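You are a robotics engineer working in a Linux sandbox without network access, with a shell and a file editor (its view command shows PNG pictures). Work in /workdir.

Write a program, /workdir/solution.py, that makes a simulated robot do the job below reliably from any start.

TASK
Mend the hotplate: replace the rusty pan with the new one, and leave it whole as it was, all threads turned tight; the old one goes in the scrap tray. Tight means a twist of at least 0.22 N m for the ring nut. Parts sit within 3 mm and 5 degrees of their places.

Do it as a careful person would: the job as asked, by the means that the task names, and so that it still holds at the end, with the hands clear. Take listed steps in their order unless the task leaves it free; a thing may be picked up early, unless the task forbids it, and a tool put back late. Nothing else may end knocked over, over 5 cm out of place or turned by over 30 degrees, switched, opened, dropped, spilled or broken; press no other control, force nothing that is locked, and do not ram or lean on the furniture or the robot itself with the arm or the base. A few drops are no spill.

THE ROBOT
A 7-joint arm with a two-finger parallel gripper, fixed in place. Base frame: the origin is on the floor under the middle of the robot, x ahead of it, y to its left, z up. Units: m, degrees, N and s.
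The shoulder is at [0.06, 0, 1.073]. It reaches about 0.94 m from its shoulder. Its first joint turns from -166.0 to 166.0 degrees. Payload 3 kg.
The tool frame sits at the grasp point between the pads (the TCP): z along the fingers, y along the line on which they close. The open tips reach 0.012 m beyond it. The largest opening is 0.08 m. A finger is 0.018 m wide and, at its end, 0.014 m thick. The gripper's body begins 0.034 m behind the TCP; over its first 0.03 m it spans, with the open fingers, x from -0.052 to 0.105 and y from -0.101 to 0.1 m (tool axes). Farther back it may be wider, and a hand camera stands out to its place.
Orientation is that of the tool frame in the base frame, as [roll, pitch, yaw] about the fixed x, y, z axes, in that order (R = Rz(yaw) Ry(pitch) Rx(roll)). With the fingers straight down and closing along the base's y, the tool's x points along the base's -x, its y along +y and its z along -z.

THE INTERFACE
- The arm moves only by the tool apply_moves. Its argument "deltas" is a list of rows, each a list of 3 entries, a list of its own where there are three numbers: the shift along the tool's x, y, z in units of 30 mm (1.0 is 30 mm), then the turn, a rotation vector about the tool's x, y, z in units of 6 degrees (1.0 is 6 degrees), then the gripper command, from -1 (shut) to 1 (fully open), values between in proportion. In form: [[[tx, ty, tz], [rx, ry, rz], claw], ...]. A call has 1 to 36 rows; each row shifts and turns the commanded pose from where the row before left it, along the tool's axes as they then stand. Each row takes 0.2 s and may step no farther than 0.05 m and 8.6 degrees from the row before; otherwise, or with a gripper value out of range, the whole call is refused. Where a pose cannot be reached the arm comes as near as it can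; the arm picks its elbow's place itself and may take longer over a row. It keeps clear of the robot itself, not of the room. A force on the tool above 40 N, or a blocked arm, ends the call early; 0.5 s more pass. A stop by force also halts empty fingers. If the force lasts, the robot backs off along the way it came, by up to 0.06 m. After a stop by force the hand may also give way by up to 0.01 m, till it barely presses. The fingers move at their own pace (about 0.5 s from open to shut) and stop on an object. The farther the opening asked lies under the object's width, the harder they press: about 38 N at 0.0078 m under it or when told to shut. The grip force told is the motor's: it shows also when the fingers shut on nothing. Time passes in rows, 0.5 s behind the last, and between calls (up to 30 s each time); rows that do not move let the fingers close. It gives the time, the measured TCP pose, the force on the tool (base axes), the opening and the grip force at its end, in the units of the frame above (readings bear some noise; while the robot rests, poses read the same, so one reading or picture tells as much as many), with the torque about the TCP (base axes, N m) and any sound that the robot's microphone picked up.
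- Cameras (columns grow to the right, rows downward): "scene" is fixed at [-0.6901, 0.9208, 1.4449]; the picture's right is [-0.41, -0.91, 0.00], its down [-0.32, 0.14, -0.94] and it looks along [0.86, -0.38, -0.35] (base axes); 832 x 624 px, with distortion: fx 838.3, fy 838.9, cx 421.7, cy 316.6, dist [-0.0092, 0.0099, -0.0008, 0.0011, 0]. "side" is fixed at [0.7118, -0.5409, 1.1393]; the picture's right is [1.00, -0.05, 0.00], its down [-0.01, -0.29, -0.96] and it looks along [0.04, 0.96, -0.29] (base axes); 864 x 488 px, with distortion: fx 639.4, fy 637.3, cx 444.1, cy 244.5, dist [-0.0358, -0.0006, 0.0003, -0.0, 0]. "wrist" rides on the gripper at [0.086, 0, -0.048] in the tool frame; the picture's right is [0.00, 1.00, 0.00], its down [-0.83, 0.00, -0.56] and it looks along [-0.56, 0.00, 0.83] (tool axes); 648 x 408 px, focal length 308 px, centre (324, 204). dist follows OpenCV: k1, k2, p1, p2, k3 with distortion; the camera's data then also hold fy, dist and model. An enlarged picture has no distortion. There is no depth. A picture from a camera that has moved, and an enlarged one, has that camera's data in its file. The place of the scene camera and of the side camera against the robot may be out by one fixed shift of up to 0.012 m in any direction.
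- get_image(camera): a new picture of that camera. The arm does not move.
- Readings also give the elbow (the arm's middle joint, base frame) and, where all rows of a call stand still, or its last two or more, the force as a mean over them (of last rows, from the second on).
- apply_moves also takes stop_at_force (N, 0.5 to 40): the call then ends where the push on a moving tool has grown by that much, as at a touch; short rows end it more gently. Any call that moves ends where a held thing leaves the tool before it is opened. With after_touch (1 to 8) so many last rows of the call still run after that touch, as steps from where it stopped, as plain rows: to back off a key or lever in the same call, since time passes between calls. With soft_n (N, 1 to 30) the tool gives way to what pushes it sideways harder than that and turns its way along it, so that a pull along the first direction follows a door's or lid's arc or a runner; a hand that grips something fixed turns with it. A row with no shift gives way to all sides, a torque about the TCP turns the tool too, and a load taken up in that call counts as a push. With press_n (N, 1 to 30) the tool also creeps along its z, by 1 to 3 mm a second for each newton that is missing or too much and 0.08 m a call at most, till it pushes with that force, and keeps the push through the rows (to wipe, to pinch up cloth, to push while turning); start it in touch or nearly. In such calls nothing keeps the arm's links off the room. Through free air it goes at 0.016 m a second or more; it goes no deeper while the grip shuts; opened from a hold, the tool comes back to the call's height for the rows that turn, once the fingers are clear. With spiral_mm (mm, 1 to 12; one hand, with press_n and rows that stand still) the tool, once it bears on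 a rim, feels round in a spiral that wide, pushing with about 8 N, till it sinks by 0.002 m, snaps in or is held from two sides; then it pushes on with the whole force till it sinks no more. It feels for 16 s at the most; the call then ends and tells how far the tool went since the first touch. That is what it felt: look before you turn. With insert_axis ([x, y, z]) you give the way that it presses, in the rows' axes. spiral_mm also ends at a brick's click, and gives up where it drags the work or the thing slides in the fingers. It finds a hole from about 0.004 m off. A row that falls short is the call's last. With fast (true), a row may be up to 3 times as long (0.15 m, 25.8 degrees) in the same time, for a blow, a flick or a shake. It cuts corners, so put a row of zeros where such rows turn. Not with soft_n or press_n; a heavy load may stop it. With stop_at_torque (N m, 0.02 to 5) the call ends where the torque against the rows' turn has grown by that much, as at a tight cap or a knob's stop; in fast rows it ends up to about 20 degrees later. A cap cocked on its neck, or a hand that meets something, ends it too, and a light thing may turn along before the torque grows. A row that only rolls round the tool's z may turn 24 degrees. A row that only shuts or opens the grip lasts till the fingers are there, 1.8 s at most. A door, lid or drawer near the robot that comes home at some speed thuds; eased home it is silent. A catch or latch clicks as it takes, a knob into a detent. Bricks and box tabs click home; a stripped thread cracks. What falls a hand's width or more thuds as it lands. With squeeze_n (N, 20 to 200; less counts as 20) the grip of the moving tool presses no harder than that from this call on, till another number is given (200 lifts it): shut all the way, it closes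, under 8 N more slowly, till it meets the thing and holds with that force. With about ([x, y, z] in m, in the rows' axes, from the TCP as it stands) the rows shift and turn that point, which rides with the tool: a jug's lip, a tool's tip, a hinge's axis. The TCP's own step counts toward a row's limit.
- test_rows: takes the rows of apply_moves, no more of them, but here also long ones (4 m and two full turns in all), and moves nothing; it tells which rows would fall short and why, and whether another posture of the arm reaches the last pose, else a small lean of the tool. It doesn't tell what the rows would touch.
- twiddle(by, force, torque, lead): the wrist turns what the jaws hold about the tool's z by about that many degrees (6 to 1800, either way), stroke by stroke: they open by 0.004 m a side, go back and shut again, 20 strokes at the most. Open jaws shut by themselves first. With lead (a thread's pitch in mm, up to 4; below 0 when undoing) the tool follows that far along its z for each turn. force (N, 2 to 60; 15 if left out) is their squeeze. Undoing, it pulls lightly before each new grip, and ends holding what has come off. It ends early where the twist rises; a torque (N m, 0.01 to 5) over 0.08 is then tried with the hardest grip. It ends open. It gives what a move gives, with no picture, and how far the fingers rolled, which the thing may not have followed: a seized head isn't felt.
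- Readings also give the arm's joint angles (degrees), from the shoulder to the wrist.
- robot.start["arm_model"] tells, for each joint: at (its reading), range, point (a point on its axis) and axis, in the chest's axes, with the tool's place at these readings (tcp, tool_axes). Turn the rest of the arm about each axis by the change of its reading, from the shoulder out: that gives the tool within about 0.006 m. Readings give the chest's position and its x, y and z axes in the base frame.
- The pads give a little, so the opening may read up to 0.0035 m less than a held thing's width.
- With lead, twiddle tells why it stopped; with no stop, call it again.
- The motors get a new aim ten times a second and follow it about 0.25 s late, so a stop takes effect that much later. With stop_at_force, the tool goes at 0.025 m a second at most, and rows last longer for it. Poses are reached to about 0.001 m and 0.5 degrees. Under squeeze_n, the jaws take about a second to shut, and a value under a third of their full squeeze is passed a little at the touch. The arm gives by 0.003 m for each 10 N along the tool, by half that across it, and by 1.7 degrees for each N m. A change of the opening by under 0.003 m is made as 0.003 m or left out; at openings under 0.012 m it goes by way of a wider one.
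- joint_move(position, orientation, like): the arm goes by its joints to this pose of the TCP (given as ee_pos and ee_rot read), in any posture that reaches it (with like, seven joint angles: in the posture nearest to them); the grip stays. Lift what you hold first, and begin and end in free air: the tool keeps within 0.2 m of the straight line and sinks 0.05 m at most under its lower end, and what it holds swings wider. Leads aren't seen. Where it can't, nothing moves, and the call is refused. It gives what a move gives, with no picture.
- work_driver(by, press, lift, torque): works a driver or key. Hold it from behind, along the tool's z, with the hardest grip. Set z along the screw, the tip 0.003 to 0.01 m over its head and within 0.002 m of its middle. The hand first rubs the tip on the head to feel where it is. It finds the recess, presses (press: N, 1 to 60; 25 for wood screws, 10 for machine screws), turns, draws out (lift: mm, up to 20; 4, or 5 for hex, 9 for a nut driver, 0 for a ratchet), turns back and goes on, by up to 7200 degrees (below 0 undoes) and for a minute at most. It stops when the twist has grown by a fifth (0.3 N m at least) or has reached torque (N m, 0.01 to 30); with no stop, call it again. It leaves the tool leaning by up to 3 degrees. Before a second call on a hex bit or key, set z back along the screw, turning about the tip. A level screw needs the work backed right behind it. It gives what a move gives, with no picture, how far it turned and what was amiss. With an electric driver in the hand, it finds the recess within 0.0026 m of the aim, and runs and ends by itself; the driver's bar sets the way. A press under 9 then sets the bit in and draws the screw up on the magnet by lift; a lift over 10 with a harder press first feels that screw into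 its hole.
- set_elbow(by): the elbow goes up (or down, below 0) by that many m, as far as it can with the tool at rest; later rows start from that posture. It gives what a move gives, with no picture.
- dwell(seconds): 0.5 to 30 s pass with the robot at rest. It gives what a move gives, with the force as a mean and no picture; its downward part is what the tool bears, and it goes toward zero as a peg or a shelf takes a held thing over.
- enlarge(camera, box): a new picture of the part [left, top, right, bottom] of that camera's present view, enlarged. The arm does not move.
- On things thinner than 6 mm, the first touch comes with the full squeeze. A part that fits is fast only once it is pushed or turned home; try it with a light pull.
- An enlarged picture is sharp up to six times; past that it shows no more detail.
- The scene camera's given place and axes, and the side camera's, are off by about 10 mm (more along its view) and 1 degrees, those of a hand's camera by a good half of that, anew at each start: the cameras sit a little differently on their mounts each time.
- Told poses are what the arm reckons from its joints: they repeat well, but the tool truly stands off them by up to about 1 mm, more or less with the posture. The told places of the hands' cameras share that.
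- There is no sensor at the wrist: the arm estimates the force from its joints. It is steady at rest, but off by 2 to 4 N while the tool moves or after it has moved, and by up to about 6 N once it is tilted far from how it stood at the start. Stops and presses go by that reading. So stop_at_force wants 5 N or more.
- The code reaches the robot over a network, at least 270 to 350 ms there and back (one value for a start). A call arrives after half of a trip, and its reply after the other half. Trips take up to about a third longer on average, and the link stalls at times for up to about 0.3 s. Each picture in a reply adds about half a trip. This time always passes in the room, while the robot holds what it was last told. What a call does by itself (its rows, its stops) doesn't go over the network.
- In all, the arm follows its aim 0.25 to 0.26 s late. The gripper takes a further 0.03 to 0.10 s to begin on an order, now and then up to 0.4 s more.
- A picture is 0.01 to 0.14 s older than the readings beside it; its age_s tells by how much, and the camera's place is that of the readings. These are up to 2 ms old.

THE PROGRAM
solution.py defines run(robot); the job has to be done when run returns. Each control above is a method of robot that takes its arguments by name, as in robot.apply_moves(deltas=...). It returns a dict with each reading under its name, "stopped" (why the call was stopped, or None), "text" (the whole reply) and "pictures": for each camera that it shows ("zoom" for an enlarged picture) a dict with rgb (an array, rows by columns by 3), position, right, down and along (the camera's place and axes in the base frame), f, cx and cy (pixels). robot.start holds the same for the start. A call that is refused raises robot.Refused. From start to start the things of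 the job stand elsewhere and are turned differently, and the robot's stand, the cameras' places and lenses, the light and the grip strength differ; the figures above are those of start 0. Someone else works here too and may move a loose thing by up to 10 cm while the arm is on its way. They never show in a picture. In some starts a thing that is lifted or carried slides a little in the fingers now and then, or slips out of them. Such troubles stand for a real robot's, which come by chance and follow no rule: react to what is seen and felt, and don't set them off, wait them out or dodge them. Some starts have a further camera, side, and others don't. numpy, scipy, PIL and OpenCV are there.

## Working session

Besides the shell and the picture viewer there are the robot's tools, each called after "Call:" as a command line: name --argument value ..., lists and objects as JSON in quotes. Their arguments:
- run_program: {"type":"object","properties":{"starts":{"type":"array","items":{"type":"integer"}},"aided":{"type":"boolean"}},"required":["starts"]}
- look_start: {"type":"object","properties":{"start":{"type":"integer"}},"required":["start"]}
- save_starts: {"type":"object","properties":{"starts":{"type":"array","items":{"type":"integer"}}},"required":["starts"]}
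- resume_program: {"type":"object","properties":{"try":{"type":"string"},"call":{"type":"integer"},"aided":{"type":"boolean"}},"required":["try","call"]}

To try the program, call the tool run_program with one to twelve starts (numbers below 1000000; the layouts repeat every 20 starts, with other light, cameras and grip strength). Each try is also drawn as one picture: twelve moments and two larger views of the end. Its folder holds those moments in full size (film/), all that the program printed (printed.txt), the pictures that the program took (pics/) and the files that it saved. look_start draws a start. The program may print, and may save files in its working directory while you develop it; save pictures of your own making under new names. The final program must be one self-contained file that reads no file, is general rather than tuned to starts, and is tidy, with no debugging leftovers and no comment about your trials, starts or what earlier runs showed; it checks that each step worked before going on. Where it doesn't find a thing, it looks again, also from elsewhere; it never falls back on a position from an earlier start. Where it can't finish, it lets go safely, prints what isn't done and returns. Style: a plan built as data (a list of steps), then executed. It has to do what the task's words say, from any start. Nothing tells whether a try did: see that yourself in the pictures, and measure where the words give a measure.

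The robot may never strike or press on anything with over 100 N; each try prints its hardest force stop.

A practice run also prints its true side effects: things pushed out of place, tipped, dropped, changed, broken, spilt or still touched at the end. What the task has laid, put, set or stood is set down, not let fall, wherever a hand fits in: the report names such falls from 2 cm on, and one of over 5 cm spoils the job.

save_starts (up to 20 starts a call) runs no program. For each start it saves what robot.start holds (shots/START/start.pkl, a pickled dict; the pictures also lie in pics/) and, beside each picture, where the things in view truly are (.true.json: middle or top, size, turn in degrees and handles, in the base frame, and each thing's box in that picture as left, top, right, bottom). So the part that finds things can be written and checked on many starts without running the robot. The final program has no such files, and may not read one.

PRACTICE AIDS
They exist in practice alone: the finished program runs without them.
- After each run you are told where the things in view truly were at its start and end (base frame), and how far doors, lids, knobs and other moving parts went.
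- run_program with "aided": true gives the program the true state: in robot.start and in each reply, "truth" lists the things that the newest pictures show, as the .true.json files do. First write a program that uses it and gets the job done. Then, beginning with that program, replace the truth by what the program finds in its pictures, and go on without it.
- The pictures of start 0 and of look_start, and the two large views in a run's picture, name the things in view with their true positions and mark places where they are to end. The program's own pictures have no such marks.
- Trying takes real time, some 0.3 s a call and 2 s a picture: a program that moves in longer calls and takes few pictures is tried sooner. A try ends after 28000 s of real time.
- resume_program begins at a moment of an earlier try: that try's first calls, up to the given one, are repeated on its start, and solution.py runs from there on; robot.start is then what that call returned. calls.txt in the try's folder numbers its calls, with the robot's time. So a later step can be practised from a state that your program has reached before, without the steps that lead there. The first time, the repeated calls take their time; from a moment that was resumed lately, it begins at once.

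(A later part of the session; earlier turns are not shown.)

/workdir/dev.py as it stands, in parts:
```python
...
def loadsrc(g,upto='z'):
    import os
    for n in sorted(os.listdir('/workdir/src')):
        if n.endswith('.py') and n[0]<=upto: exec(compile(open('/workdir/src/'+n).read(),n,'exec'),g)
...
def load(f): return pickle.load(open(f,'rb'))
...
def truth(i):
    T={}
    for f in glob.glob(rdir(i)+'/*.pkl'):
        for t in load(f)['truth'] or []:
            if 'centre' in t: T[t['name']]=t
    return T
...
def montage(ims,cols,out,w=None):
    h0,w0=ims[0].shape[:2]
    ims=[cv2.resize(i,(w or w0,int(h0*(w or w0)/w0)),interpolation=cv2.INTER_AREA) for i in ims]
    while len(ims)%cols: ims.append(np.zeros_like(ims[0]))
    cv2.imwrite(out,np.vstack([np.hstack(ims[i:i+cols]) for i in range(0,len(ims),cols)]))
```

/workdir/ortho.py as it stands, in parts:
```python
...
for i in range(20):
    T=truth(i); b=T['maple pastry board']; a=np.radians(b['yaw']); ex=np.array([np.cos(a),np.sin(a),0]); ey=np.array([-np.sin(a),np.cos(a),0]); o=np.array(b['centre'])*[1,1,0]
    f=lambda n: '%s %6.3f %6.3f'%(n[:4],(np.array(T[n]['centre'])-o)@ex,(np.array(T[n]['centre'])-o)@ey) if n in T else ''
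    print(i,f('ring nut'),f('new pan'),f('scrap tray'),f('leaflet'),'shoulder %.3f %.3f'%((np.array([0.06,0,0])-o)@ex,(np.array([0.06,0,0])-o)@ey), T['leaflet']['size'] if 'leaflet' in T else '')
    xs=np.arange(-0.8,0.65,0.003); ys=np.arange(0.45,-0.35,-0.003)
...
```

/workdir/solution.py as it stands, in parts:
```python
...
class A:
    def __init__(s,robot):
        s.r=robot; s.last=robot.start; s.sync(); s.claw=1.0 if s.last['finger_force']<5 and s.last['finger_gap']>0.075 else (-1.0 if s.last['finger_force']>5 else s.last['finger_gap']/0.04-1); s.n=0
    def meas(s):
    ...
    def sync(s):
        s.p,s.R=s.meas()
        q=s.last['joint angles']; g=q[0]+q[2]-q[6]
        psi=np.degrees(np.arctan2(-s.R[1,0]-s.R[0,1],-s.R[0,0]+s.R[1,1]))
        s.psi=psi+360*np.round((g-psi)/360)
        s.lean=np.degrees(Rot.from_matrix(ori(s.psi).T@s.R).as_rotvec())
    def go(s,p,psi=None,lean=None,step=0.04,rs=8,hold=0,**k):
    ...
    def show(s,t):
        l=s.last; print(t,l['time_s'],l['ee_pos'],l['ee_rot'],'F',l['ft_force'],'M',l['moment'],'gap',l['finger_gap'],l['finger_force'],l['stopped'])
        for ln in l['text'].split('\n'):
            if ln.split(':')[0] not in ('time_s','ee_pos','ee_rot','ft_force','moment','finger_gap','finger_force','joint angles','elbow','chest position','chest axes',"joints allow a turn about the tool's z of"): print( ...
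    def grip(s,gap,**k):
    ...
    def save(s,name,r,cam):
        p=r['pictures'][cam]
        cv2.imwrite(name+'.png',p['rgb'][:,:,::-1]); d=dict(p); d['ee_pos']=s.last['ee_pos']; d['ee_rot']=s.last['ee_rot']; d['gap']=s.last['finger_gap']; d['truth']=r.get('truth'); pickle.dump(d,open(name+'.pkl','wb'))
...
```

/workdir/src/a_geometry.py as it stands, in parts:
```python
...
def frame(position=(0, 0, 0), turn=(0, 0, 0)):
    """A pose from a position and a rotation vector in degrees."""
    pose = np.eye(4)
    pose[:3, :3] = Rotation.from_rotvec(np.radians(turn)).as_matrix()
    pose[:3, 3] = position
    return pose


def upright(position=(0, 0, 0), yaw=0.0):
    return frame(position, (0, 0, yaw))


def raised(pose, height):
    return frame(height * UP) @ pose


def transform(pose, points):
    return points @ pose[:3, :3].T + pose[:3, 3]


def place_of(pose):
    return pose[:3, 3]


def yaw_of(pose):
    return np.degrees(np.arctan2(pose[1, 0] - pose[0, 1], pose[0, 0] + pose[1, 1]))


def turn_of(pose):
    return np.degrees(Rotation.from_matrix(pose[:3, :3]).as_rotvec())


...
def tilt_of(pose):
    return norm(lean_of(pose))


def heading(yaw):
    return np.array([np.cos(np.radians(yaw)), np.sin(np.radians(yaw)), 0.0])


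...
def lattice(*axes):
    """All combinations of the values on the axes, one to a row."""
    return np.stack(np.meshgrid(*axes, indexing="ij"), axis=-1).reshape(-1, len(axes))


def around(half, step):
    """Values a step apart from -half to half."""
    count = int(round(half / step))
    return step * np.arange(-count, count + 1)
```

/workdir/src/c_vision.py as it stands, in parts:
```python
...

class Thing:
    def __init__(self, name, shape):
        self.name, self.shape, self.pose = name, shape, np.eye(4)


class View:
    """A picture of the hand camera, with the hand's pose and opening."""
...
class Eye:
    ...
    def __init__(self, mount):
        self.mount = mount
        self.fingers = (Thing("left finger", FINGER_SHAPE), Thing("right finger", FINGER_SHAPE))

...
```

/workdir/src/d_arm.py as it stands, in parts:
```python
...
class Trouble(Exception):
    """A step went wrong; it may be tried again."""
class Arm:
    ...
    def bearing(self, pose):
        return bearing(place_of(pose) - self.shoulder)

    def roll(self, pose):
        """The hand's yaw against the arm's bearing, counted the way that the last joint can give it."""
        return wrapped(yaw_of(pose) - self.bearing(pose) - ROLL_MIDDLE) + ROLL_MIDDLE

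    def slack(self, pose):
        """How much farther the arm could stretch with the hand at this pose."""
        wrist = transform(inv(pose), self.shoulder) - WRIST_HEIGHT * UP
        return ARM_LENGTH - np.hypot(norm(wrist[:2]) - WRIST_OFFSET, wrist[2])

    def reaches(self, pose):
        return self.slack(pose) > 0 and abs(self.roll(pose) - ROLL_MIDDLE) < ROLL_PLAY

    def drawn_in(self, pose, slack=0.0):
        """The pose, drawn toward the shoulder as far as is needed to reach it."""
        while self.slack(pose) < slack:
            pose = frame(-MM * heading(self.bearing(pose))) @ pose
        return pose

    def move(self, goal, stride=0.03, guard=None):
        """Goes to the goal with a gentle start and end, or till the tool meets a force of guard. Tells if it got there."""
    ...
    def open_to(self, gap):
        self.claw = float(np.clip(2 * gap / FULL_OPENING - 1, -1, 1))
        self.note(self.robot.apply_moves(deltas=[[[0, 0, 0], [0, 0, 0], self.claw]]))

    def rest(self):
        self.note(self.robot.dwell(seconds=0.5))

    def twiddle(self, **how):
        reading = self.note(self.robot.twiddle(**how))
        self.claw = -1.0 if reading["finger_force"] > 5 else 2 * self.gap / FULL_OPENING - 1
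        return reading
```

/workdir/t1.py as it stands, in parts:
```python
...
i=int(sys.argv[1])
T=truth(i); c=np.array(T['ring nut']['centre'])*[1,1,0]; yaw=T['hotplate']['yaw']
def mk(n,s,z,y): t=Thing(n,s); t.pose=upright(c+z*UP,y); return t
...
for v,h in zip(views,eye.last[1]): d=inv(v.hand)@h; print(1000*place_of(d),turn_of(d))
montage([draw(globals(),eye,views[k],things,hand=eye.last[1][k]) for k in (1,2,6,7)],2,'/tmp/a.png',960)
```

```bash
cd /workdir/src && python - <<'EOF'
s=open('c_vision.py').read()
s=s.replace('''class Thing:
    def __init__(self, name, shape):
        self.name, self.shape, self.pose = name, shape, np.eye(4)


''','')
s=s.replace('(Thing("left finger", FINGER_SHAPE), Thing("right finger", FINGER_SHAPE))','(Thing("left finger", FINGER_SHAPE, (18, 14, 20)), Thing("right finger", FINGER_SHAPE, (18, 14, 20)))')
open('c_vision.py','w').write(s)
EOF
cat > b_things.py <<'EOF'


# ------------------------------------------------------------------------------------------ things

class Thing:
    """Something on the bench. Its bulk is an upright block of this size with rounded corners, in mm."""

    def __init__(self, name, shape, size, corner=0.0, wall=None):
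        self.name, self.shape, self.pose = name, shape, np.eye(4)
        self.half, self.height = MM * np.array(size[:2]) / 2, MM * size[2]
        self.corner, self.wall = MM * corner, wall and MM * wall

    @property
    def top(self):
        return self.pose[2, 3] + self.height + self.half[0] * np.sin(np.radians(tilt_of(self.pose)))

    def outside(self, points):
        """How far the points lie outside the block, seen from above."""
        level = upright(place_of(self.pose), yaw_of(self.pose))
        beyond = abs(transform(inv(level), points)[..., :2]) - self.half + self.corner
        return norm(np.maximum(beyond, 0), axis=-1) + np.minimum(beyond.max(axis=-1), 0) - self.corner

    def clearance(self, points):
        """How far the points keep from the thing; heights are known better, so they count double."""
        outside = self.outside(points)
        if self.wall:
            outside = np.maximum(outside, -outside - self.wall)
        return np.maximum(outside, 2 * (points[..., 2] - self.top))


class Part(Thing):
    """A round thing that the hand moves.

    seat is its height in mm over the hotplate's foot; grips are poses of the hand in its frame;
    width is the opening in mm that holds it, and opening the one that takes it in.
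    """

    def __init__(self, name, shape, diameter, height, seat, grips, width, opening, period=None, feet=None):
        super().__init__(name, shape, (diameter, diameter, height), diameter / 2)
        self.seat, self.grips, self.width, self.opening = MM * seat, grips, MM * width, MM * opening
        self.period = period
        self.feet = MM * np.array(feet or [diameter / 2 * heading(yaw) for yaw in range(0, 360, 45)])


WALL_SLANT = 33.7
WALL_PINCH = frame((0, 0, -7.5 * MM))


def round_grips(height):
    return [upright(height * MM * UP, yaw) for yaw in range(0, 360, 15)]


def wall_grips():
    """Pinches of a pan's slanting wall, the hand leaning outward; the nearer to the slant the better."""
    return [upright(yaw=yaw) @ frame(MM * np.array([58, 0, 14.3]), (0, lean, 0)) @ upright(yaw=side) @ inv(WALL_PINCH)
            for lean in (31, 22, 14, 6) for yaw in range(0, 360, 15) for side in (90, -90)]


def arm_grips():
    return [upright(yaw=yaw) @ frame(MM * np.array([-36, 0, 62.5])) for yaw in QUARTERS]
EOF
cat > e_bench.py <<'EOF'


# ------------------------------------------------------------------------------------------ room to work in

HAND_POINTS = MM * np.concatenate([
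    lattice((-35, -5, 25, 52), around(101, 14.4), (34, 64)), lattice((-105, -80, -55), (-25, 0, 25), (34, 64))])
AMPLE, LEAST = 22 * MM, 4 * MM


def finger_points(opening):
    return MM * np.array([(x, side * (opening / MM / 2 + y), z) for x in (-9, 9) for side in (-1, 1)
                          for y, z in ((0, -12), (7, -12), (14, -12), (16, 8), (22, 20), (28, 34))])


class Bench:
    """The things of the job, and the choice of grips and free spots among them."""

    def __init__(self, arm):
        self.arm = arm
        self.table = Thing("table", None, (0, 0, 0))
        self.board = Thing("board", None, (720, 330, 12))
        self.tray = Thing("scrap tray", None, (160, 150, 25), 12, wall=5)
        self.body = Thing("hotplate", BODY_SHAPE, (210, 200, 63), 6)
        self.knob = Thing("knob", None, (50, 80, 55))
        self.backdrop = Thing("whatever stands behind the board", None, (2000, 400, 300))
        self.grate = Part("pot grate", GRATE_SHAPE, 180, 68, 63, arm_grips(), 8, 30, period=90,
                          feet=[85 * heading(yaw) for yaw in QUARTERS])
        self.cap = Part("burner cap", CAP_SHAPE, 55, 16, 95, round_grips(18), 54.5, 70)
        self.crown = Part("flame crown", CROWN_SHAPE, 52, 20, 82, round_grips(15), 52, 67)
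        self.nut = Part("ring nut", NUT_SHAPE, 37, 16, 66, round_grips(14.5), 36.3, 52)
        self.old_pan = Part("rusty pan", PAN_SHAPE, 124, 18, 63, wall_grips(), 2.2, 12)
        self.new_pan = Part("new pan", PAN_SHAPE, 124, 18, 63, wall_grips(), 2.2, 12)
        self.pans = (self.old_pan, self.new_pan)
        self.parts = (self.grate, self.cap, self.crown, self.nut, *self.pans)

    def seat(self, part):
        """Where the part belongs on the hotplate."""
        return self.body.pose @ upright(part.seat * UP, 45)

    def on_hotplate(self, part):
        return norm((place_of(part.pose) - place_of(self.body.pose))[:2]) < 10 * MM

    def obstacles(self, part):
        self.knob.pose = self.body.pose @ frame((55 * MM, -100 * MM, 0))
        self.backdrop.pose = self.board.pose @ frame((0, self.board.half[1] + self.backdrop.half[1] + 25 * MM, 0))
        return [self.board, self.tray, self.body, self.knob, self.backdrop] + [other for other in self.parts if other is not part]

    def hand_room(self, part, hands, floor):
        """How far the open hand keeps from everything, at each of these poses; the fingers may come down to the floor."""
        hands = np.array(hands)
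        body, fingers = (points @ hands[:, :3, :3].transpose(0, 2, 1) + hands[:, None, :3, 3]
                         for points in (HAND_POINTS, finger_points(part.opening)))
        rooms = [2 * (body[..., 2] - self.table.top)]
        for thing in self.obstacles(part):
            rooms.append(thing.clearance(body))
            if thing.top > floor + 4 * MM and thing not in self.pans:
                rooms.append(thing.clearance(fingers))
            elif thing.top > floor + 4 * MM and not self.on_hotplate(thing):
                rooms.append(thing.clearance(fingers))
        return np.minimum(np.concatenate(rooms, axis=1).min(axis=1), AMPLE)

    def merits(self, part, hands, floor):
        """How good each pose is for the hand: roomy, well in reach, and with the camera toward the robot."""
        rooms = self.hand_room(part, hands, floor)
        return np.array([room + 0.1 * min(self.arm.slack(hand), 0.04) - 2e-5 * abs(self.arm.roll(hand))
                         if room > LEAST and self.arm.reaches(hand) else -np.inf for hand, room in zip(hands, rooms)])

    def best(self, part, hands, floor, bonus=0.0):
        merits = self.merits(part, hands, floor) + bonus
        if not np.isfinite(merits.max()):
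            raise Trouble(f"the hand has no room or reach for the {part.name}")
        return int(np.argmax(merits))

    def best_grip(self, part, pose):
        bonus = np.array([0.6 * MM * tilt_of(grip) for grip in part.grips])
        return part.grips[self.best(part, [pose @ grip for grip in part.grips], pose[2, 3], bonus)]

    def scrap_spot(self):
        return raised(self.tray.pose, 4 * MM)

    def free_spot(self, part):
        """A level pose for the part that leaves room round it, and room for the hand to change the pans."""
        reserved = np.concatenate([transform(pose @ self.best_grip(pan, pose), HAND_POINTS) for pan, pose in (
            (self.old_pan, self.scrap_spot()), (self.new_pan, self.new_pan.pose))])
        spots = transform(self.table.pose, lattice(around(self.table.half[0], 5 * MM), around(self.table.half[1], 5 * MM), [0]))
        spots[:, 2] = np.where(self.board.outside(spots) < 0, self.board.top, self.table.top)
        rooms = [thing.outside(spots) - part.half[0] for thing in self.obstacles(part)[1:]]
        rooms.append(np.min([np.maximum(norm(spots[:, :2] - point[:2], axis=1) - part.half[0],
                                        2 * (point[2] - spots[:, 2] - part.height)) for point in reserved], axis=0))
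        far = norm((spots - self.arm.shoulder)[:, :2], axis=1)
        cost = 0.01 * norm(spots - place_of(self.body.pose), axis=1) + 0.05 * np.maximum(far - 0.7, 0)
        choices = []
        for yaw in yaw_of(self.table.pose) + 45 + (around(45, 15) if part.period else np.zeros(1)):
            feet = spots[:, None] + transform(upright(yaw=yaw), part.feet)
            side = np.where(spots[:, 2:] > self.table.top, -1, 1)
            footing = np.minimum(side * self.board.outside(feet), -self.table.outside(feet)).min(axis=1)
            room = np.minimum(np.min([*rooms, footing], axis=0), AMPLE)
            choices += [(room[number] - cost[number], number, yaw) for number in np.flatnonzero((room > LEAST) & (far < 0.85))]
        best, best_merit = None, -np.inf
        for merit, number, yaw in sorted(choices, reverse=True)[:1500]:
            if merit <= best_merit:
                break
            pose = upright(spots[number], yaw)
            merit = min(merit, self.merits(part, [pose @ grip for grip in part.grips], pose[2, 3]).max() - cost[number])
            if merit > best_merit:
                best, best_merit = pose, merit
        if best is None:
            raise Trouble(f"there is no free spot for the {part.name}")
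        self.last_merit = best_merit
        return best
EOF
cd /workdir; cat >> dev.py <<'EOF'
class FakeRobot:
    def __init__(s,i): s.start=load('/workdir/shots/%d/start.pkl'%i)
def true_pose(g,t):
    return g['upright']((t['centre'][0],t['centre'][1],t['foot_top_z'][0]),t['yaw'])
EOF
cat > t2.py <<'EOF'
from dev import *
loadsrc(globals())
np.set_printoptions(precision=3,suppress=True,linewidth=200)
ims=[]
for i in range(20):
    T=truth(i); arm=Arm(FakeRobot(i)); b=Bench(arm); g=globals()
    b.board.pose=true_pose(g,T['maple pastry board']); b.tray.pose=true_pose(g,T['scrap tray']); b.new_pan.pose=true_pose(g,T['new pan'])
    b.body.pose=upright((*T['ring nut']['centre'][:2],.747),T['hotplate']['yaw'])
    for p in b.parts[:5]: p.pose=b.seat(p)
    x0,x1,y0,y1=-0.36-0.14,0.36+0.3,-0.195,0.165
    b.table.pose=b.board.pose@frame(((x0+x1)/2,(y0+y1)/2,0)); b.table.half=np.array([x1-x0,y1-y0])/2
    im=np.full((260,640,3),255,np.uint8); B=inv(b.board.pose)
    px=lambda P: np.int32(transform(B,P)[...,:2]*(500,-500)+(290,110))
    def show(t,col):
        P=transform(B@inv(B),transform(b.board.pose,lattice(np.arange(-.58,.7,.002),np.arange(-.3,.22,.002),[0]))); o=abs(t.outside(P))<0.0012
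        for u,v in px(P[o]):
            if 0<=u<640 and 0<=v<260: im[v,u]=col
    def hand(H,col,op):
        for u,v in px(transform(H,np.concatenate([HAND_POINTS,finger_points(op)]))): cv2.circle(im,(int(u),int(v)),1,col,-1)
    t0=time.time(); out=[]
    try:
        for p,col in zip(b.parts[:4],[(0,0,0),(255,0,0),(0,160,0),(0,160,200)]):
            b.best_grip(p,p.pose)
            p.pose=b.free_spot(p); G=b.best_grip(p,p.pose); out.append(round(1000*b.last_merit)); show(p,col); hand(p.pose@G,col,p.opening)
        for p,pose in ((b.old_pan,b.old_pan.pose),(b.old_pan,b.scrap_spot()),(b.new_pan,b.new_pan.pose)):
            G=b.best_grip(p,pose); p.pose=pose; hand(pose@G,(0,0,255),p.opening); out.append((round(tilt_of(G)),round(1000*b.hand_room(p,[pose@G],pose[2,3])[0]),round(arm.roll(pose@G))))
    except Trouble as e: out.append(e)
    print(i,out,round(time.time()-t0,1))
    for t in (b.table,b.board,b.tray,b.body,b.knob,b.new_pan): show(t,(128,128,128))
    cv2.putText(im,str(i),(5,20),0,.7,(0,0,0),2); ims.append(im)
montage(ims,3,'/tmp/a.png')
EOF
python t2.py
```

```text
0 [3, 15, 12, 12, (31, 22, 4), (22, 4, 38), (31, 20, 123)] 5.2
1 [17, 20, 20, 19, (31, 22, 1), (22, 4, 26), (31, 20, -33)] 3.2
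2 [14, 18, 18, 19, (31, 22, -5), (22, 4, 32), (31, 20, 128)] 2.4
3 [15, 20, 18, 19, (31, 22, 5), (22, 4, 26), (22, 22, -17)] 3.0
4 [13, 20, 19, 20, (31, 22, -5), (22, 4, 36), (22, 22, -22)] 3.3
5 [4, 18, 18, 18, (31, 22, 2), (22, 4, 36), (31, 20, -30)] 1.4
6 [13, 20, 18, 20, (31, 22, -5), (22, 4, 33), (22, 22, -37)] 1.9
7 [12, 20, 18, 18, (31, 22, -4), (22, 4, 35), (14, 22, 49)] 1.7
8 [14, 20, 19, 19, (31, 22, 2), (22, 4, 33), (22, 22, 7)] 2.7
9 [4, 18, 17, 17, (31, 22, 0), (22, 4, 29), (22, 22, 110)] 1.6
10 [3, 17, 13, 19, (31, 22, -3), (22, 4, 35), (22, 22, 0)] 2.4
11 [16, 18, 18, 18, (31, 22, -4), (22, 4, 24), (31, 20, 104)] 1.9
12 [1, 14, 12, 19, (31, 22, 29), (22, 4, 38), (31, 18, 120)] 2.0
13 [12, 18, 18, 20, (31, 22, 0), (22, 4, 34), (31, 20, -54)] 2.6
14 [3, 20, 15, 18, (31, 22, 4), (22, 4, 39), (22, 22, -29)] 2.1
15 [15, 20, 19, 19, (31, 22, -2), (22, 4, 27), (22, 22, 15)] 2.6
16 [8, 20, 19, 20, (31, 22, -1), (22, 4, 38), (22, 22, -3)] 3.0
17 [4, 16, 12, 19, (31, 22, 9), (22, 4, 39), (31, 20, -43)] 2.7
18 [13, 20, 18, 19, (31, 22, 1), (22, 4, 29), (22, 22, -2)] 2.6
19 [17, 20, 19, 19, (31, 22, -5), (22, 4, 20), (31, 20, 105)] 2.5
```

View /tmp/a.png

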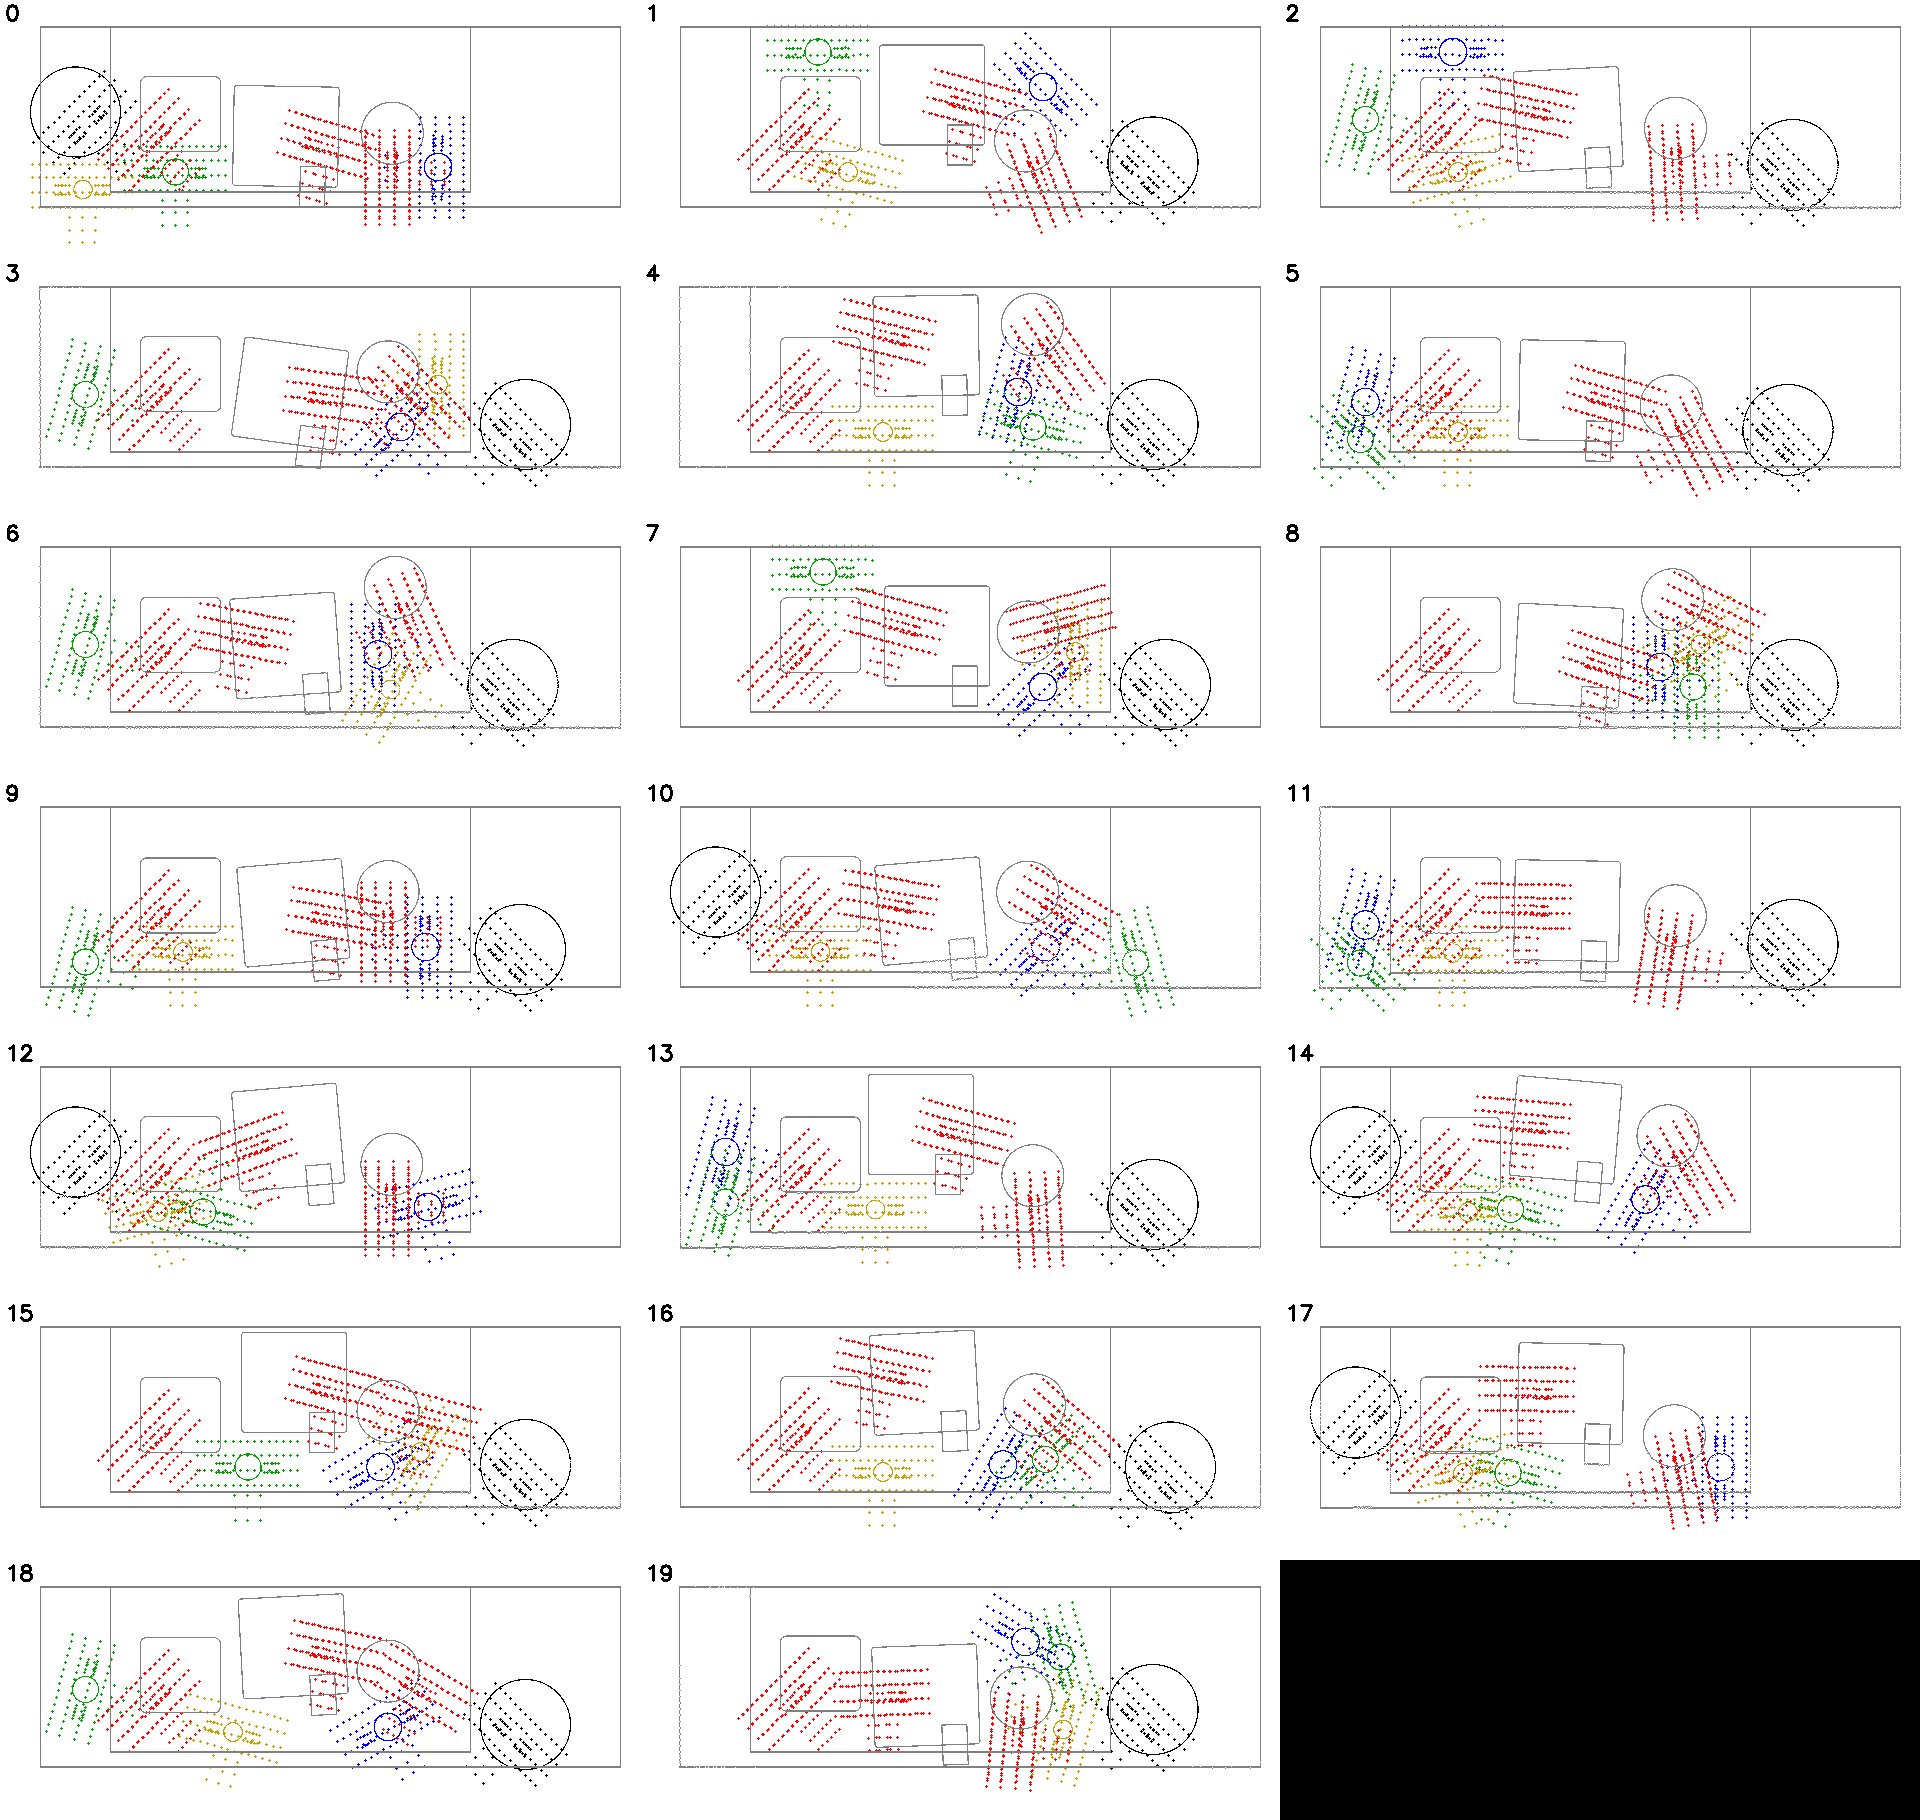

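```bash
cd /workdir/src && python - <<'EOF'
s=open('e_bench.py').read()
old=s[s.index('    def best(self'):s.index('    def scrap_spot')]
new='''    def best_landing(self, part, hold, goals):
        """Of the goals for a held part, the one that suits the hand best: its merit, the goal's number and the give.

        A goal is a pose and a bonus. A pan may be landed with less lean: it gives in the fingers as it comes down.
        """
        gives = (0, 12, 20, 28) if part in self.pans else (0,)
        choices = list(itertools.product(range(len(goals)), gives))
        hands = [goals[number][0] @ inv(given(hold, give)) for number, give in choices]
        merits = self.merits(part, hands, goals[0][0][2, 3]) + [goals[number][1] - LEAN_WORTH * give for number, give in choices]
        return (merits.max(), *choices[np.argmax(merits)])

    def best_grip(self, part, pose, goals=None):
        """The best grip of the part at this pose among those that can also land it on one of the goals."""
        merits = self.merits(part, [pose @ grip for grip in part.grips], pose[2, 3])
        merits += [LEAN_WORTH * tilt_of(grip) for grip in part.grips]
        if goals:
            for number in np.flatnonzero(np.isfinite(merits)):
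                merits[number] += self.best_landing(part, self.hold_of(part, part.grips[number]), goals)[0]
        if not np.isfinite(merits.max()):
            raise Trouble(f"the hand has no room or reach for the {part.name}")
        return part.grips[np.argmax(merits)]

    def hold_of(self, part, grip):
        """The part's pose in the hand once it is lifted; a pan swings till its wall lies flat between the pads."""
        return given(inv(grip), tilt_of(grip) - WALL_SLANT) if part in self.pans else inv(grip)

    @staticmethod
    def goals(part, pose, worth=0.0):
        """The pose in all the turns that look alike for this part; the further turned, the less its bonus."""
        return [(pose @ upright(yaw=yaw), -worth * abs(yaw)) for yaw in range(-180, 180, part.period or 15)]

'''
s=s.replace(old,new)
s=s.replace('''AMPLE, LEAST = 22 * MM, 4 * MM
''','''AMPLE, LEAST = 22 * MM, 3 * MM
LEAN_WORTH = 0.6 * MM
''')
s=s.replace('''class Bench:''','''def given(hold, angle):
    """The hold of a pan after it has swung up by this angle about the pinch of its wall."""
    return WALL_PINCH @ frame(turn=(angle * np.sign(hold[1, 3]), 0, 0)) @ inv(WALL_PINCH) @ hold


class Bench:''')
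s=s.replace('''            if thing.top > floor + 4 * MM and thing not in self.pans:
                rooms.append(thing.clearance(fingers))
            elif thing.top > floor + 4 * MM and not self.on_hotplate(thing):
                rooms.append(thing.clearance(fingers))
''','''            if thing.top > floor + 4 * MM and not (thing in self.parts and self.on_hotplate(thing)):
                rooms.append(thing.clearance(fingers))
''')
open('e_bench.py','w').write(s)
EOF
cat > g_job.py <<'EOF'


# ------------------------------------------------------------------------------------------ the job

STANDOFF = 60 * MM
THREAD_PITCH_MM, THREAD_HEIGHT = 1.5, 4.5 * MM
TIGHT_NM = 0.35


class Job(Lookout):
    """The skills that the plan's steps call on. Each one checks its own result, and raises Trouble if that is bad."""

    # ---- taking and putting

    def close_in(self, part, goals):
        """Looks at the part from right over it and brings the open fingers round it."""
        arm = self.arm
        for _ in range(4):
            grip = self.bench.best_grip(part, part.pose, goals)
            self.travel(part.pose @ grip @ frame(STANDOFF * UP))
            arm.open_to(part.opening)
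            expected = place_of(part.pose)
            if not self.sight(part):
                self.search(part)
            elif norm(place_of(part.pose) - expected) < 8 * MM:
                break
        else:
            raise Trouble(f"the {part.name} does not stay in sight")
        if not all(arm.move(part.pose @ grip @ frame(short * UP), guard=BUMP_N) for short in (22 * MM, 0)):
            arm.go(arm.drawn_in(arm.hand @ frame(STANDOFF * UP)))
            raise Trouble(f"the fingers met something on their way to the {part.name}")
        return grip

    def take(self, part, goals):
        arm = self.arm
        grip = self.close_in(part, goals)
        if part is self.bench.nut and self.on_stud(part):
            self.unscrew()
        else:
            arm.open_to(0)
        self.held, self.hold = part, self.bench.hold_of(part, grip)
        if part is self.bench.nut:
            self.hold = inv(grip)
        start = arm.hand
        lifted = self.gripping() and arm.move(arm.drawn_in(raised(start, 36 * MM)), guard=20)
        if not lifted or not self.gripping():
            self.let_go()
            raise Trouble(f"the {part.name} did not come up with the fingers")

    def gripping(self):
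        return abs(self.arm.gap - self.held.width) < min(2.5 * MM, 0.6 * self.held.width)

    def let_go(self):
        """Opens the fingers and draws them back."""
        part, self.held = self.held, None
        if self.arm.gap > 0.4 * part.width:
            part.pose = self.arm.hand @ self.hold
        self.arm.open_to(part.opening)
        self.arm.move(self.arm.drawn_in(self.arm.hand @ frame(20 * MM * UP)), guard=BUMP_N)
        self.arm.go(self.arm.drawn_in(self.arm.hand @ frame((STANDOFF - 20 * MM) * UP)))

    def put(self, goals, mate=None, entry=0.0):
        """Lowers the held part onto a goal, which rides with its mate; it may first touch at the height entry."""
        arm, part = self.arm, self.held
        merit, number, give = self.bench.best_landing(part, self.hold, goals)
        if not np.isfinite(merit):
            raise Trouble(f"the hand has no room or reach to put the {part.name} down")
        goal = goals[number][0]
        on_mate = inv(mate.pose) @ goal if mate else None
        for attempt in range(4):
            self.travel(raised(goal @ inv(given(self.hold, give)), entry + STANDOFF))
            self.sight_held(mate)
            goal = mate.pose @ on_mate if mate else goal
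            landing = goal @ inv(given(self.hold, give))
            droop = 2 * part.half[0] * np.sin(np.radians(give))
            if all(arm.move(arm.drawn_in(raised(landing, above), -MM), guard=BUMP_N) for above in (STANDOFF / 2 + entry + droop, 4 * MM + entry + droop)):
                arm.move(raised(landing, -4 * MM), guard=TOUCH_N + 4 * (give > 0))
            short = arm.hand[2, 3] - landing[2, 3]
            self.log('put', part.name, attempt, 'short', round(short / MM, 1), 'off', np.round((place_of(arm.hand) - place_of(landing))[:2] / MM, 1), 'give', give)
            if not self.gripping():
                self.let_go()
                raise Trouble(f"the {part.name} slipped out")
            if short < 2.5 * MM + droop / 3:
                self.let_go()
                part.pose = raised(goal, 0)
                return
            arm.go(arm.drawn_in(raised(arm.hand, entry + droop + 20 * MM)), 10 * MM)
        raise Trouble(f"the {part.name} does not go down into its place")

    def on_stud(self, part):
        return self.bench.on_hotplate(part)

    def unscrew(self):
        for _ in range(4):
            reading = self.arm.twiddle(by=-720, lead=-THREAD_PITCH_MM, torque=1.0, force=30)
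            self.log('unscrew', reading['stopped'], reading.get('fingers rolled'))
            if "come off" in (reading["stopped"] or ""):
                self.arm.open_to(0)
                return
        raise Trouble("the ring nut does not come off")

    def carry(self, part, goals, mate=None, entry=0.0):
        if self.held is not part:
            self.take(part, goals)
        self.put(goals, mate, entry)
        if not self.sight(part):
            raise Trouble(f"the {part.name} is not where it was put")

    # ---- steps

    def set_aside(self, part):
        self.carry(part, self.bench.goals(part, self.bench.free_spot(part)))

    def scrap(self, part):
        self.carry(part, self.bench.goals(part, self.bench.scrap_spot()), self.bench.tray)

    def fit(self, part):
        bench = self.bench
        mate, entry = {bench.cap: (bench.crown, 7), bench.grate: (bench.body, 7)}.get(part, (bench.body, 93 - part.seat / MM))
        seat = bench.seat(part)
        if part is bench.nut:
            seat, entry = raised(seat, THREAD_HEIGHT), entry - THREAD_HEIGHT / MM
        if part is bench.cap:
            seat[:2, 3] = mate.pose[:2, 3]
        self.carry(part, bench.goals(part, seat, 0 if part in (bench.nut, *bench.pans) else 0.3 * MM), mate, entry * MM)

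    def tighten(self, part):
        self.close_in(part, None)
        for _ in range(4):
            reading = self.arm.twiddle(by=720, lead=THREAD_PITCH_MM, torque=TIGHT_NM, force=30)
            self.log('tighten', reading['stopped'], reading.get('fingers rolled'))
            if reading["stopped"]:
                break
        self.held, self.hold = part, inv(self.arm.hand) @ self.bench.seat(part)
        self.let_go()
        self.sight(part)


PLAN = [
    ("survey", None),
    ("set_aside", "grate"),
    ("set_aside", "cap"),
    ("set_aside", "crown"),
    ("set_aside", "nut"),
    ("scrap", "old_pan"),
    ("fit", "new_pan"),
    ("fit", "nut"),
    ("tighten", "nut"),
    ("fit", "crown"),
    ("fit", "cap"),
    ("fit", "grate"),
]


def run(robot):
    job = Job(robot)
    for skill, name in PLAN:
        for attempt in range(4):
            try:
                job.log('STEP', skill, name)
                getattr(job, skill)(*([getattr(job.bench, name)] if name else []))
                break
            except Trouble as trouble:
                print(skill, name, trouble)
                job.log('TROUBLE', trouble)
        else:
            print('gave up')
            return
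    job.arm.go(job.arm.drawn_in(raised(job.arm.hand, 0.1), 0.05))
EOF
mkdir -p ../aided; cat > ../aided/f_look.py <<'EOF'


import pickle
class Lookout:
    def __init__(self, robot):
        self.robot = robot
        self.arm = Arm(robot); self.bench = Bench(self.arm)
        self.held = self.hold = None
        self.n = 0; self.file = open('log.txt', 'w'); self.T = {}
        note = self.arm.note
        def noted(r):
            self.time = r['time_s']
            extra = [l for l in r['text'].split('\n') if l.split(':')[0] not in ('time_s','ee_pos','ee_rot','ft_force','moment','finger_gap','finger_force','joint angles','elbow','chest position','chest axes',"joints allow a turn about the tool's z of",'mean force')]
            print('    ', r['time_s'], r['ee_pos'], r['ee_rot'], r['ft_force'], r['finger_gap'], r['finger_force'], r['joint angles'], extra, file=self.file, flush=True)
            return note(r)
        self.arm.note = noted; self.time = 0

    def log(self, *a):
        print(self.time, *a, file=self.file, flush=True)

    def shot(self, label, box=None):
        r = self.robot.get_image(camera='wrist') if box is None else self.robot.enlarge(camera='wrist', box=box)
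        d = dict(r['pictures']['wrist' if box is None else 'zoom'])
        d.update(hand=self.arm.hand, gap=self.arm.gap, truth=r.get('truth'), label=label, held=self.held and self.held.name, hold=self.hold,
                 poses={t.name: t.pose for t in (self.bench.body, self.bench.tray, self.bench.board, *self.bench.parts)})
        name = 'v%03d' % self.n; self.n += 1
        cv2.imwrite(name + '.png', d.pop('rgb')[:, :, ::-1]); pickle.dump(d, open(name + '.pkl', 'wb'))
        seen = {t['name']: t for t in r.get('truth') or [] if 'centre' in t}
        for k, t in seen.items():
            if k in self.T and norm(np.subtract(t['centre'], self.T[k]['centre'])) > 0.0025 and not (self.held and self.held.name == k):
                self.log('  moved', k, self.T[k]['centre'], t['centre'], t['yaw'], t['tilt'])
            self.T[k] = t
        self.log('  shot', name, label)
        self.lastshot = d
        return seen

    def zoom(self, label, points):
        d = self.lastshot
        P = (np.array(points) - d['position']) @ np.array([d['right'], d['down'], d['along']]).T
        px = d['f'] * P[:, :2] / P[:, 2:] + (d['cx'], d['cy'])
        lo, hi = px.min(0) - 25, px.max(0) + 25
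        half = min(max((hi - lo) / (648, 408)) / 2, 0.5) * np.array([648, 408]); mid = np.clip((lo + hi) / 2, half, (648, 408) - half)
        if half[0] < 280: self.shot(label, [int(v) for v in (*(mid - half), *(mid + half))])

    def true(self, thing, t):
        yaw = t['yaw'] + (45 if thing is self.bench.grate else 0)
        c = np.array(t['centre'], float); c[2] = t['foot_top_z'][0]
        if thing is self.bench.body: c += transform(upright(yaw=yaw), np.array([0, 0.0012, 0]))
        elif thing in self.bench.parts and thing is not self.bench.grate: yaw += 45
        thing.pose = upright(c, yaw)

    def survey(self):
        b = self.bench; arm = self.arm
        c = [t for t in self.robot.start['truth'] if t['name'] == 'ring nut'][0]['centre']
        az = bearing(np.array(c) - arm.shoulder)
        arm.go(upright(np.array(c) * (1, 1, 0) - 0.26 * heading(az) + 1.22 * UP, az))
        arm.rest(); seen = self.shot('overview')
        self.true(b.board, seen['maple pastry board'])
        for t in (b.tray, b.body, *b.parts): self.true(t, seen[t.name])
        x0, x1, y0, y1 = -0.5, 0.66, -0.195, 0.165
        b.table.pose = b.board.pose @ frame(((x0 + x1) / 2, (y0 + y1) / 2, 0)); b.table.half = np.array([x1 - x0, y1 - y0]) / 2

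    def cruise(self):
        return max(self.bench.body.top + 0.03, *(p.top for p in self.bench.parts if p is not self.held)) + 0.095

    def travel(self, goal):
        """Goes up, across and down to a pose in free air."""
        arm = self.arm
        if norm((place_of(goal) - place_of(arm.hand))[:2]) > 15 * MM or norm(turn_of(inv(goal) @ arm.hand)) > 10:
            for pose in (arm.hand, goal):
                if pose[2, 3] < self.cruise() - 5 * MM:
                    arm.go(arm.drawn_in(raised(pose, self.cruise() - pose[2, 3])))
        arm.go(arm.drawn_in(goal))

    def ring(self, t, z=None):
        return transform(t.pose, np.array([t.half[0] * heading(a) + h * UP for a in range(0, 360, 45) for h in (0, t.height)]))

    def sight(self, part):
        self.arm.rest(); seen = self.shot('sight ' + part.name)
        if part.name not in seen: return False
        old = part.pose; self.true(part, seen[part.name])
        if 'hotplate' in seen: self.true(self.bench.body, seen['hotplate'])
        self.log('  true', seen[part.name]['centre'], seen[part.name]['yaw'], 'tilt', seen[part.name]['tilt'], 'was off', np.round((place_of(part.pose) - place_of(old)) / MM, 1))
        self.zoom('zoom ' + part.name, self.ring(part))
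        return True

    def search(self, part):
        self.arm.go(self.arm.drawn_in(raised(upright(place_of(self.arm.hand), yaw_of(self.arm.hand)), 0.2), 0.1))
        self.arm.rest(); seen = self.shot('search ' + part.name)
        if part.name not in seen: raise Trouble('not found')
        self.true(part, seen[part.name])

    def sight_held(self, mate):
        part = self.held
        self.arm.rest()
        if not self.gripping():
            self.let_go()
            raise Trouble(f"the {part.name} slipped out")
        part.pose = self.arm.hand @ self.hold
        seen = self.shot('held ' + part.name)
        t = seen[part.name]
        off = np.array(t['centre']) - transform(part.pose, part.height / 2 * UP)
        self.log('  held off', np.round(off / MM, 1), 'tilt', t['tilt'], 'expected', round(tilt_of(part.pose), 1), 'yaw', t['yaw'], round(yaw_of(part.pose) - 45))
        part.pose = frame(off) @ part.pose
        self.hold = inv(self.arm.hand) @ part.pose
        pts = self.ring(part)
        if mate and mate.name in seen:
            self.true(mate, seen[mate.name])
            if mate is not self.bench.tray: pts = np.concatenate([pts, self.ring(self.bench.crown) if mate is self.bench.crown else transform(mate.pose, np.array([0.012 * heading(a) + 0.093 * UP for a in range(0, 360, 45)]))])
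        self.zoom('zoomheld ' + part.name, pts)
EOF
cd /workdir; cat src/a_*.py src/b_*.py src/d_*.py src/e_*.py aided/f_look.py src/g_*.py > solution.py; python -c "import solution"
```

```text
(no output)
```

Call:
run_program --starts '[0]' --aided true

```text
start 0: the program crashed; ended at 4 s after 3 calls; force stops 0; side effects: none; picture: runs/014_start0/film.png
truly, at the start (base frame, m): hotplate middle [0.669, 0.31, 0.793], turned -49.0 degrees; new pan middle [0.817, 0.157, 0.756], turned -93.0 degrees; flame crown middle [0.67, 0.311, 0.839], turned -49.0 degrees; burner cap middle [0.67, 0.311, 0.85], turned -49.0 degrees; pot grate middle [0.67, 0.311, 0.844], turned -49.0 degrees; ring nut middle [0.67, 0.311, 0.821], turned -49.0 degrees; rusty pan middle [0.67, 0.311, 0.819], turned -49.0 degrees; scrap tray top [0.562, 0.497, 0.751], turned -48.0 degrees
truly, at the end (base frame, m): hotplate middle [0.669, 0.31, 0.793], turned -49.0 degrees; new pan middle [0.817, 0.157, 0.756], turned -93.0 degrees; flame crown middle [0.67, 0.311, 0.839], turned -49.0 degrees; burner cap middle [0.67, 0.311, 0.85], turned -49.0 degrees; pot grate middle [0.67, 0.311, 0.844], turned -49.0 degrees; ring nut middle [0.67, 0.311, 0.821], turned -49.0 degrees; rusty pan middle [0.67, 0.311, 0.819], turned -49.0 degrees; scrap tray top [0.562, 0.497, 0.751], turned -48.0 degrees
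Traceback (most recent call last):
  File "solution.py", line 715, in run
    getattr(job, skill)(*([getattr(job.bench, name)] if name else []))
    ~~~~~~~~~~~~~~~~~~~^^^^^^^^^^^^^^^^^^^^^^^^^^^^^^^^^^^^^^^^^^^^^^^
  File "solution.py", line 502, in survey
    self.true(b.board, seen['maple pastry board'])
                       ~~~~^^^^^^^^^^^^^^^^^^^^^^
KeyError: 'maple pastry board'
```

```bash
cd /workdir; python - <<'EOF'
s=open('aided/f_look.py').read()
s=s.replace("""        self.true(b.board, seen['maple pastry board'])
        for t in (b.tray, b.body, *b.parts): self.true(t, seen[t.name])
""","""        for t in self.robot.start['truth'] + self.lastshot['truth']:
            if 'top' in t: b.tray.pose = upright((*t['top'][:2], 0.747), t['yaw'])
        b.board.pose = b.tray.pose @ frame((0.22, 0.01, -0.012))
        seen = {**{t['name']: t for t in self.robot.start['truth']}, **seen}
        for t in (b.body, *b.parts): self.true(t, seen[t.name])
""")
open('aided/f_look.py','w').write(s)
EOF
cat > mka.sh <<'EOF'
cat src/a_*.py src/b_*.py src/d_*.py src/e_*.py aided/f_look.py src/g_*.py > solution.py; python -c "import solution"
EOF
sh mka.sh
```

```text
(no output)
```

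Call:
run_program --starts '[0]' --aided true

```text
start 0: the program ran to its end; ended at 386 s after 197 calls; force stops 0; side effects: none; picture: runs/015_start0/film.png
truly, at the start (base frame, m): hotplate middle [0.669, 0.31, 0.793], turned -49.0 degrees; new pan middle [0.817, 0.157, 0.756], turned -93.0 degrees; flame crown middle [0.67, 0.311, 0.839], turned -49.0 degrees; burner cap middle [0.67, 0.311, 0.85], turned -49.0 degrees; pot grate middle [0.67, 0.311, 0.844], turned -49.0 degrees; ring nut middle [0.67, 0.311, 0.821], turned -49.0 degrees; rusty pan middle [0.67, 0.311, 0.819], turned -49.0 degrees; scrap tray top [0.562, 0.497, 0.751], turned -48.0 degrees
truly, at the end (base frame, m): hotplate middle [0.669, 0.31, 0.793], turned -49.0 degrees; new pan middle [0.817, 0.157, 0.756], turned -93.0 degrees; flame crown middle [0.469, 0.428, 0.757], turned -33.0 degrees; burner cap middle [0.83, 0.044, 0.755], turned -123.0 degrees; pot grate middle [0.425, 0.657, 0.769], turned 42.0 degrees; ring nut middle [0.321, 0.541, 0.743], turned 147.0 degrees; rusty pan middle [0.563, 0.499, 0.76], turned 14.0 degrees; scrap tray top [0.563, 0.498, 0.751], turned -48.0 degrees; scrap tray middle [0.563, 0.498, 0.759], turned -48.0 degrees; maple pastry board middle [0.716, 0.34, 0.741], turned -48.0 degrees; green cutting board middle [0.774, 0.406, 0.59], turned -45.0 degrees
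scrap old_pan the rusty pan slipped out
scrap old_pan the rusty pan slipped out
scrap old_pan the rusty pan slipped out
scrap old_pan the rusty pan did not come up with the fingers
gave up
```

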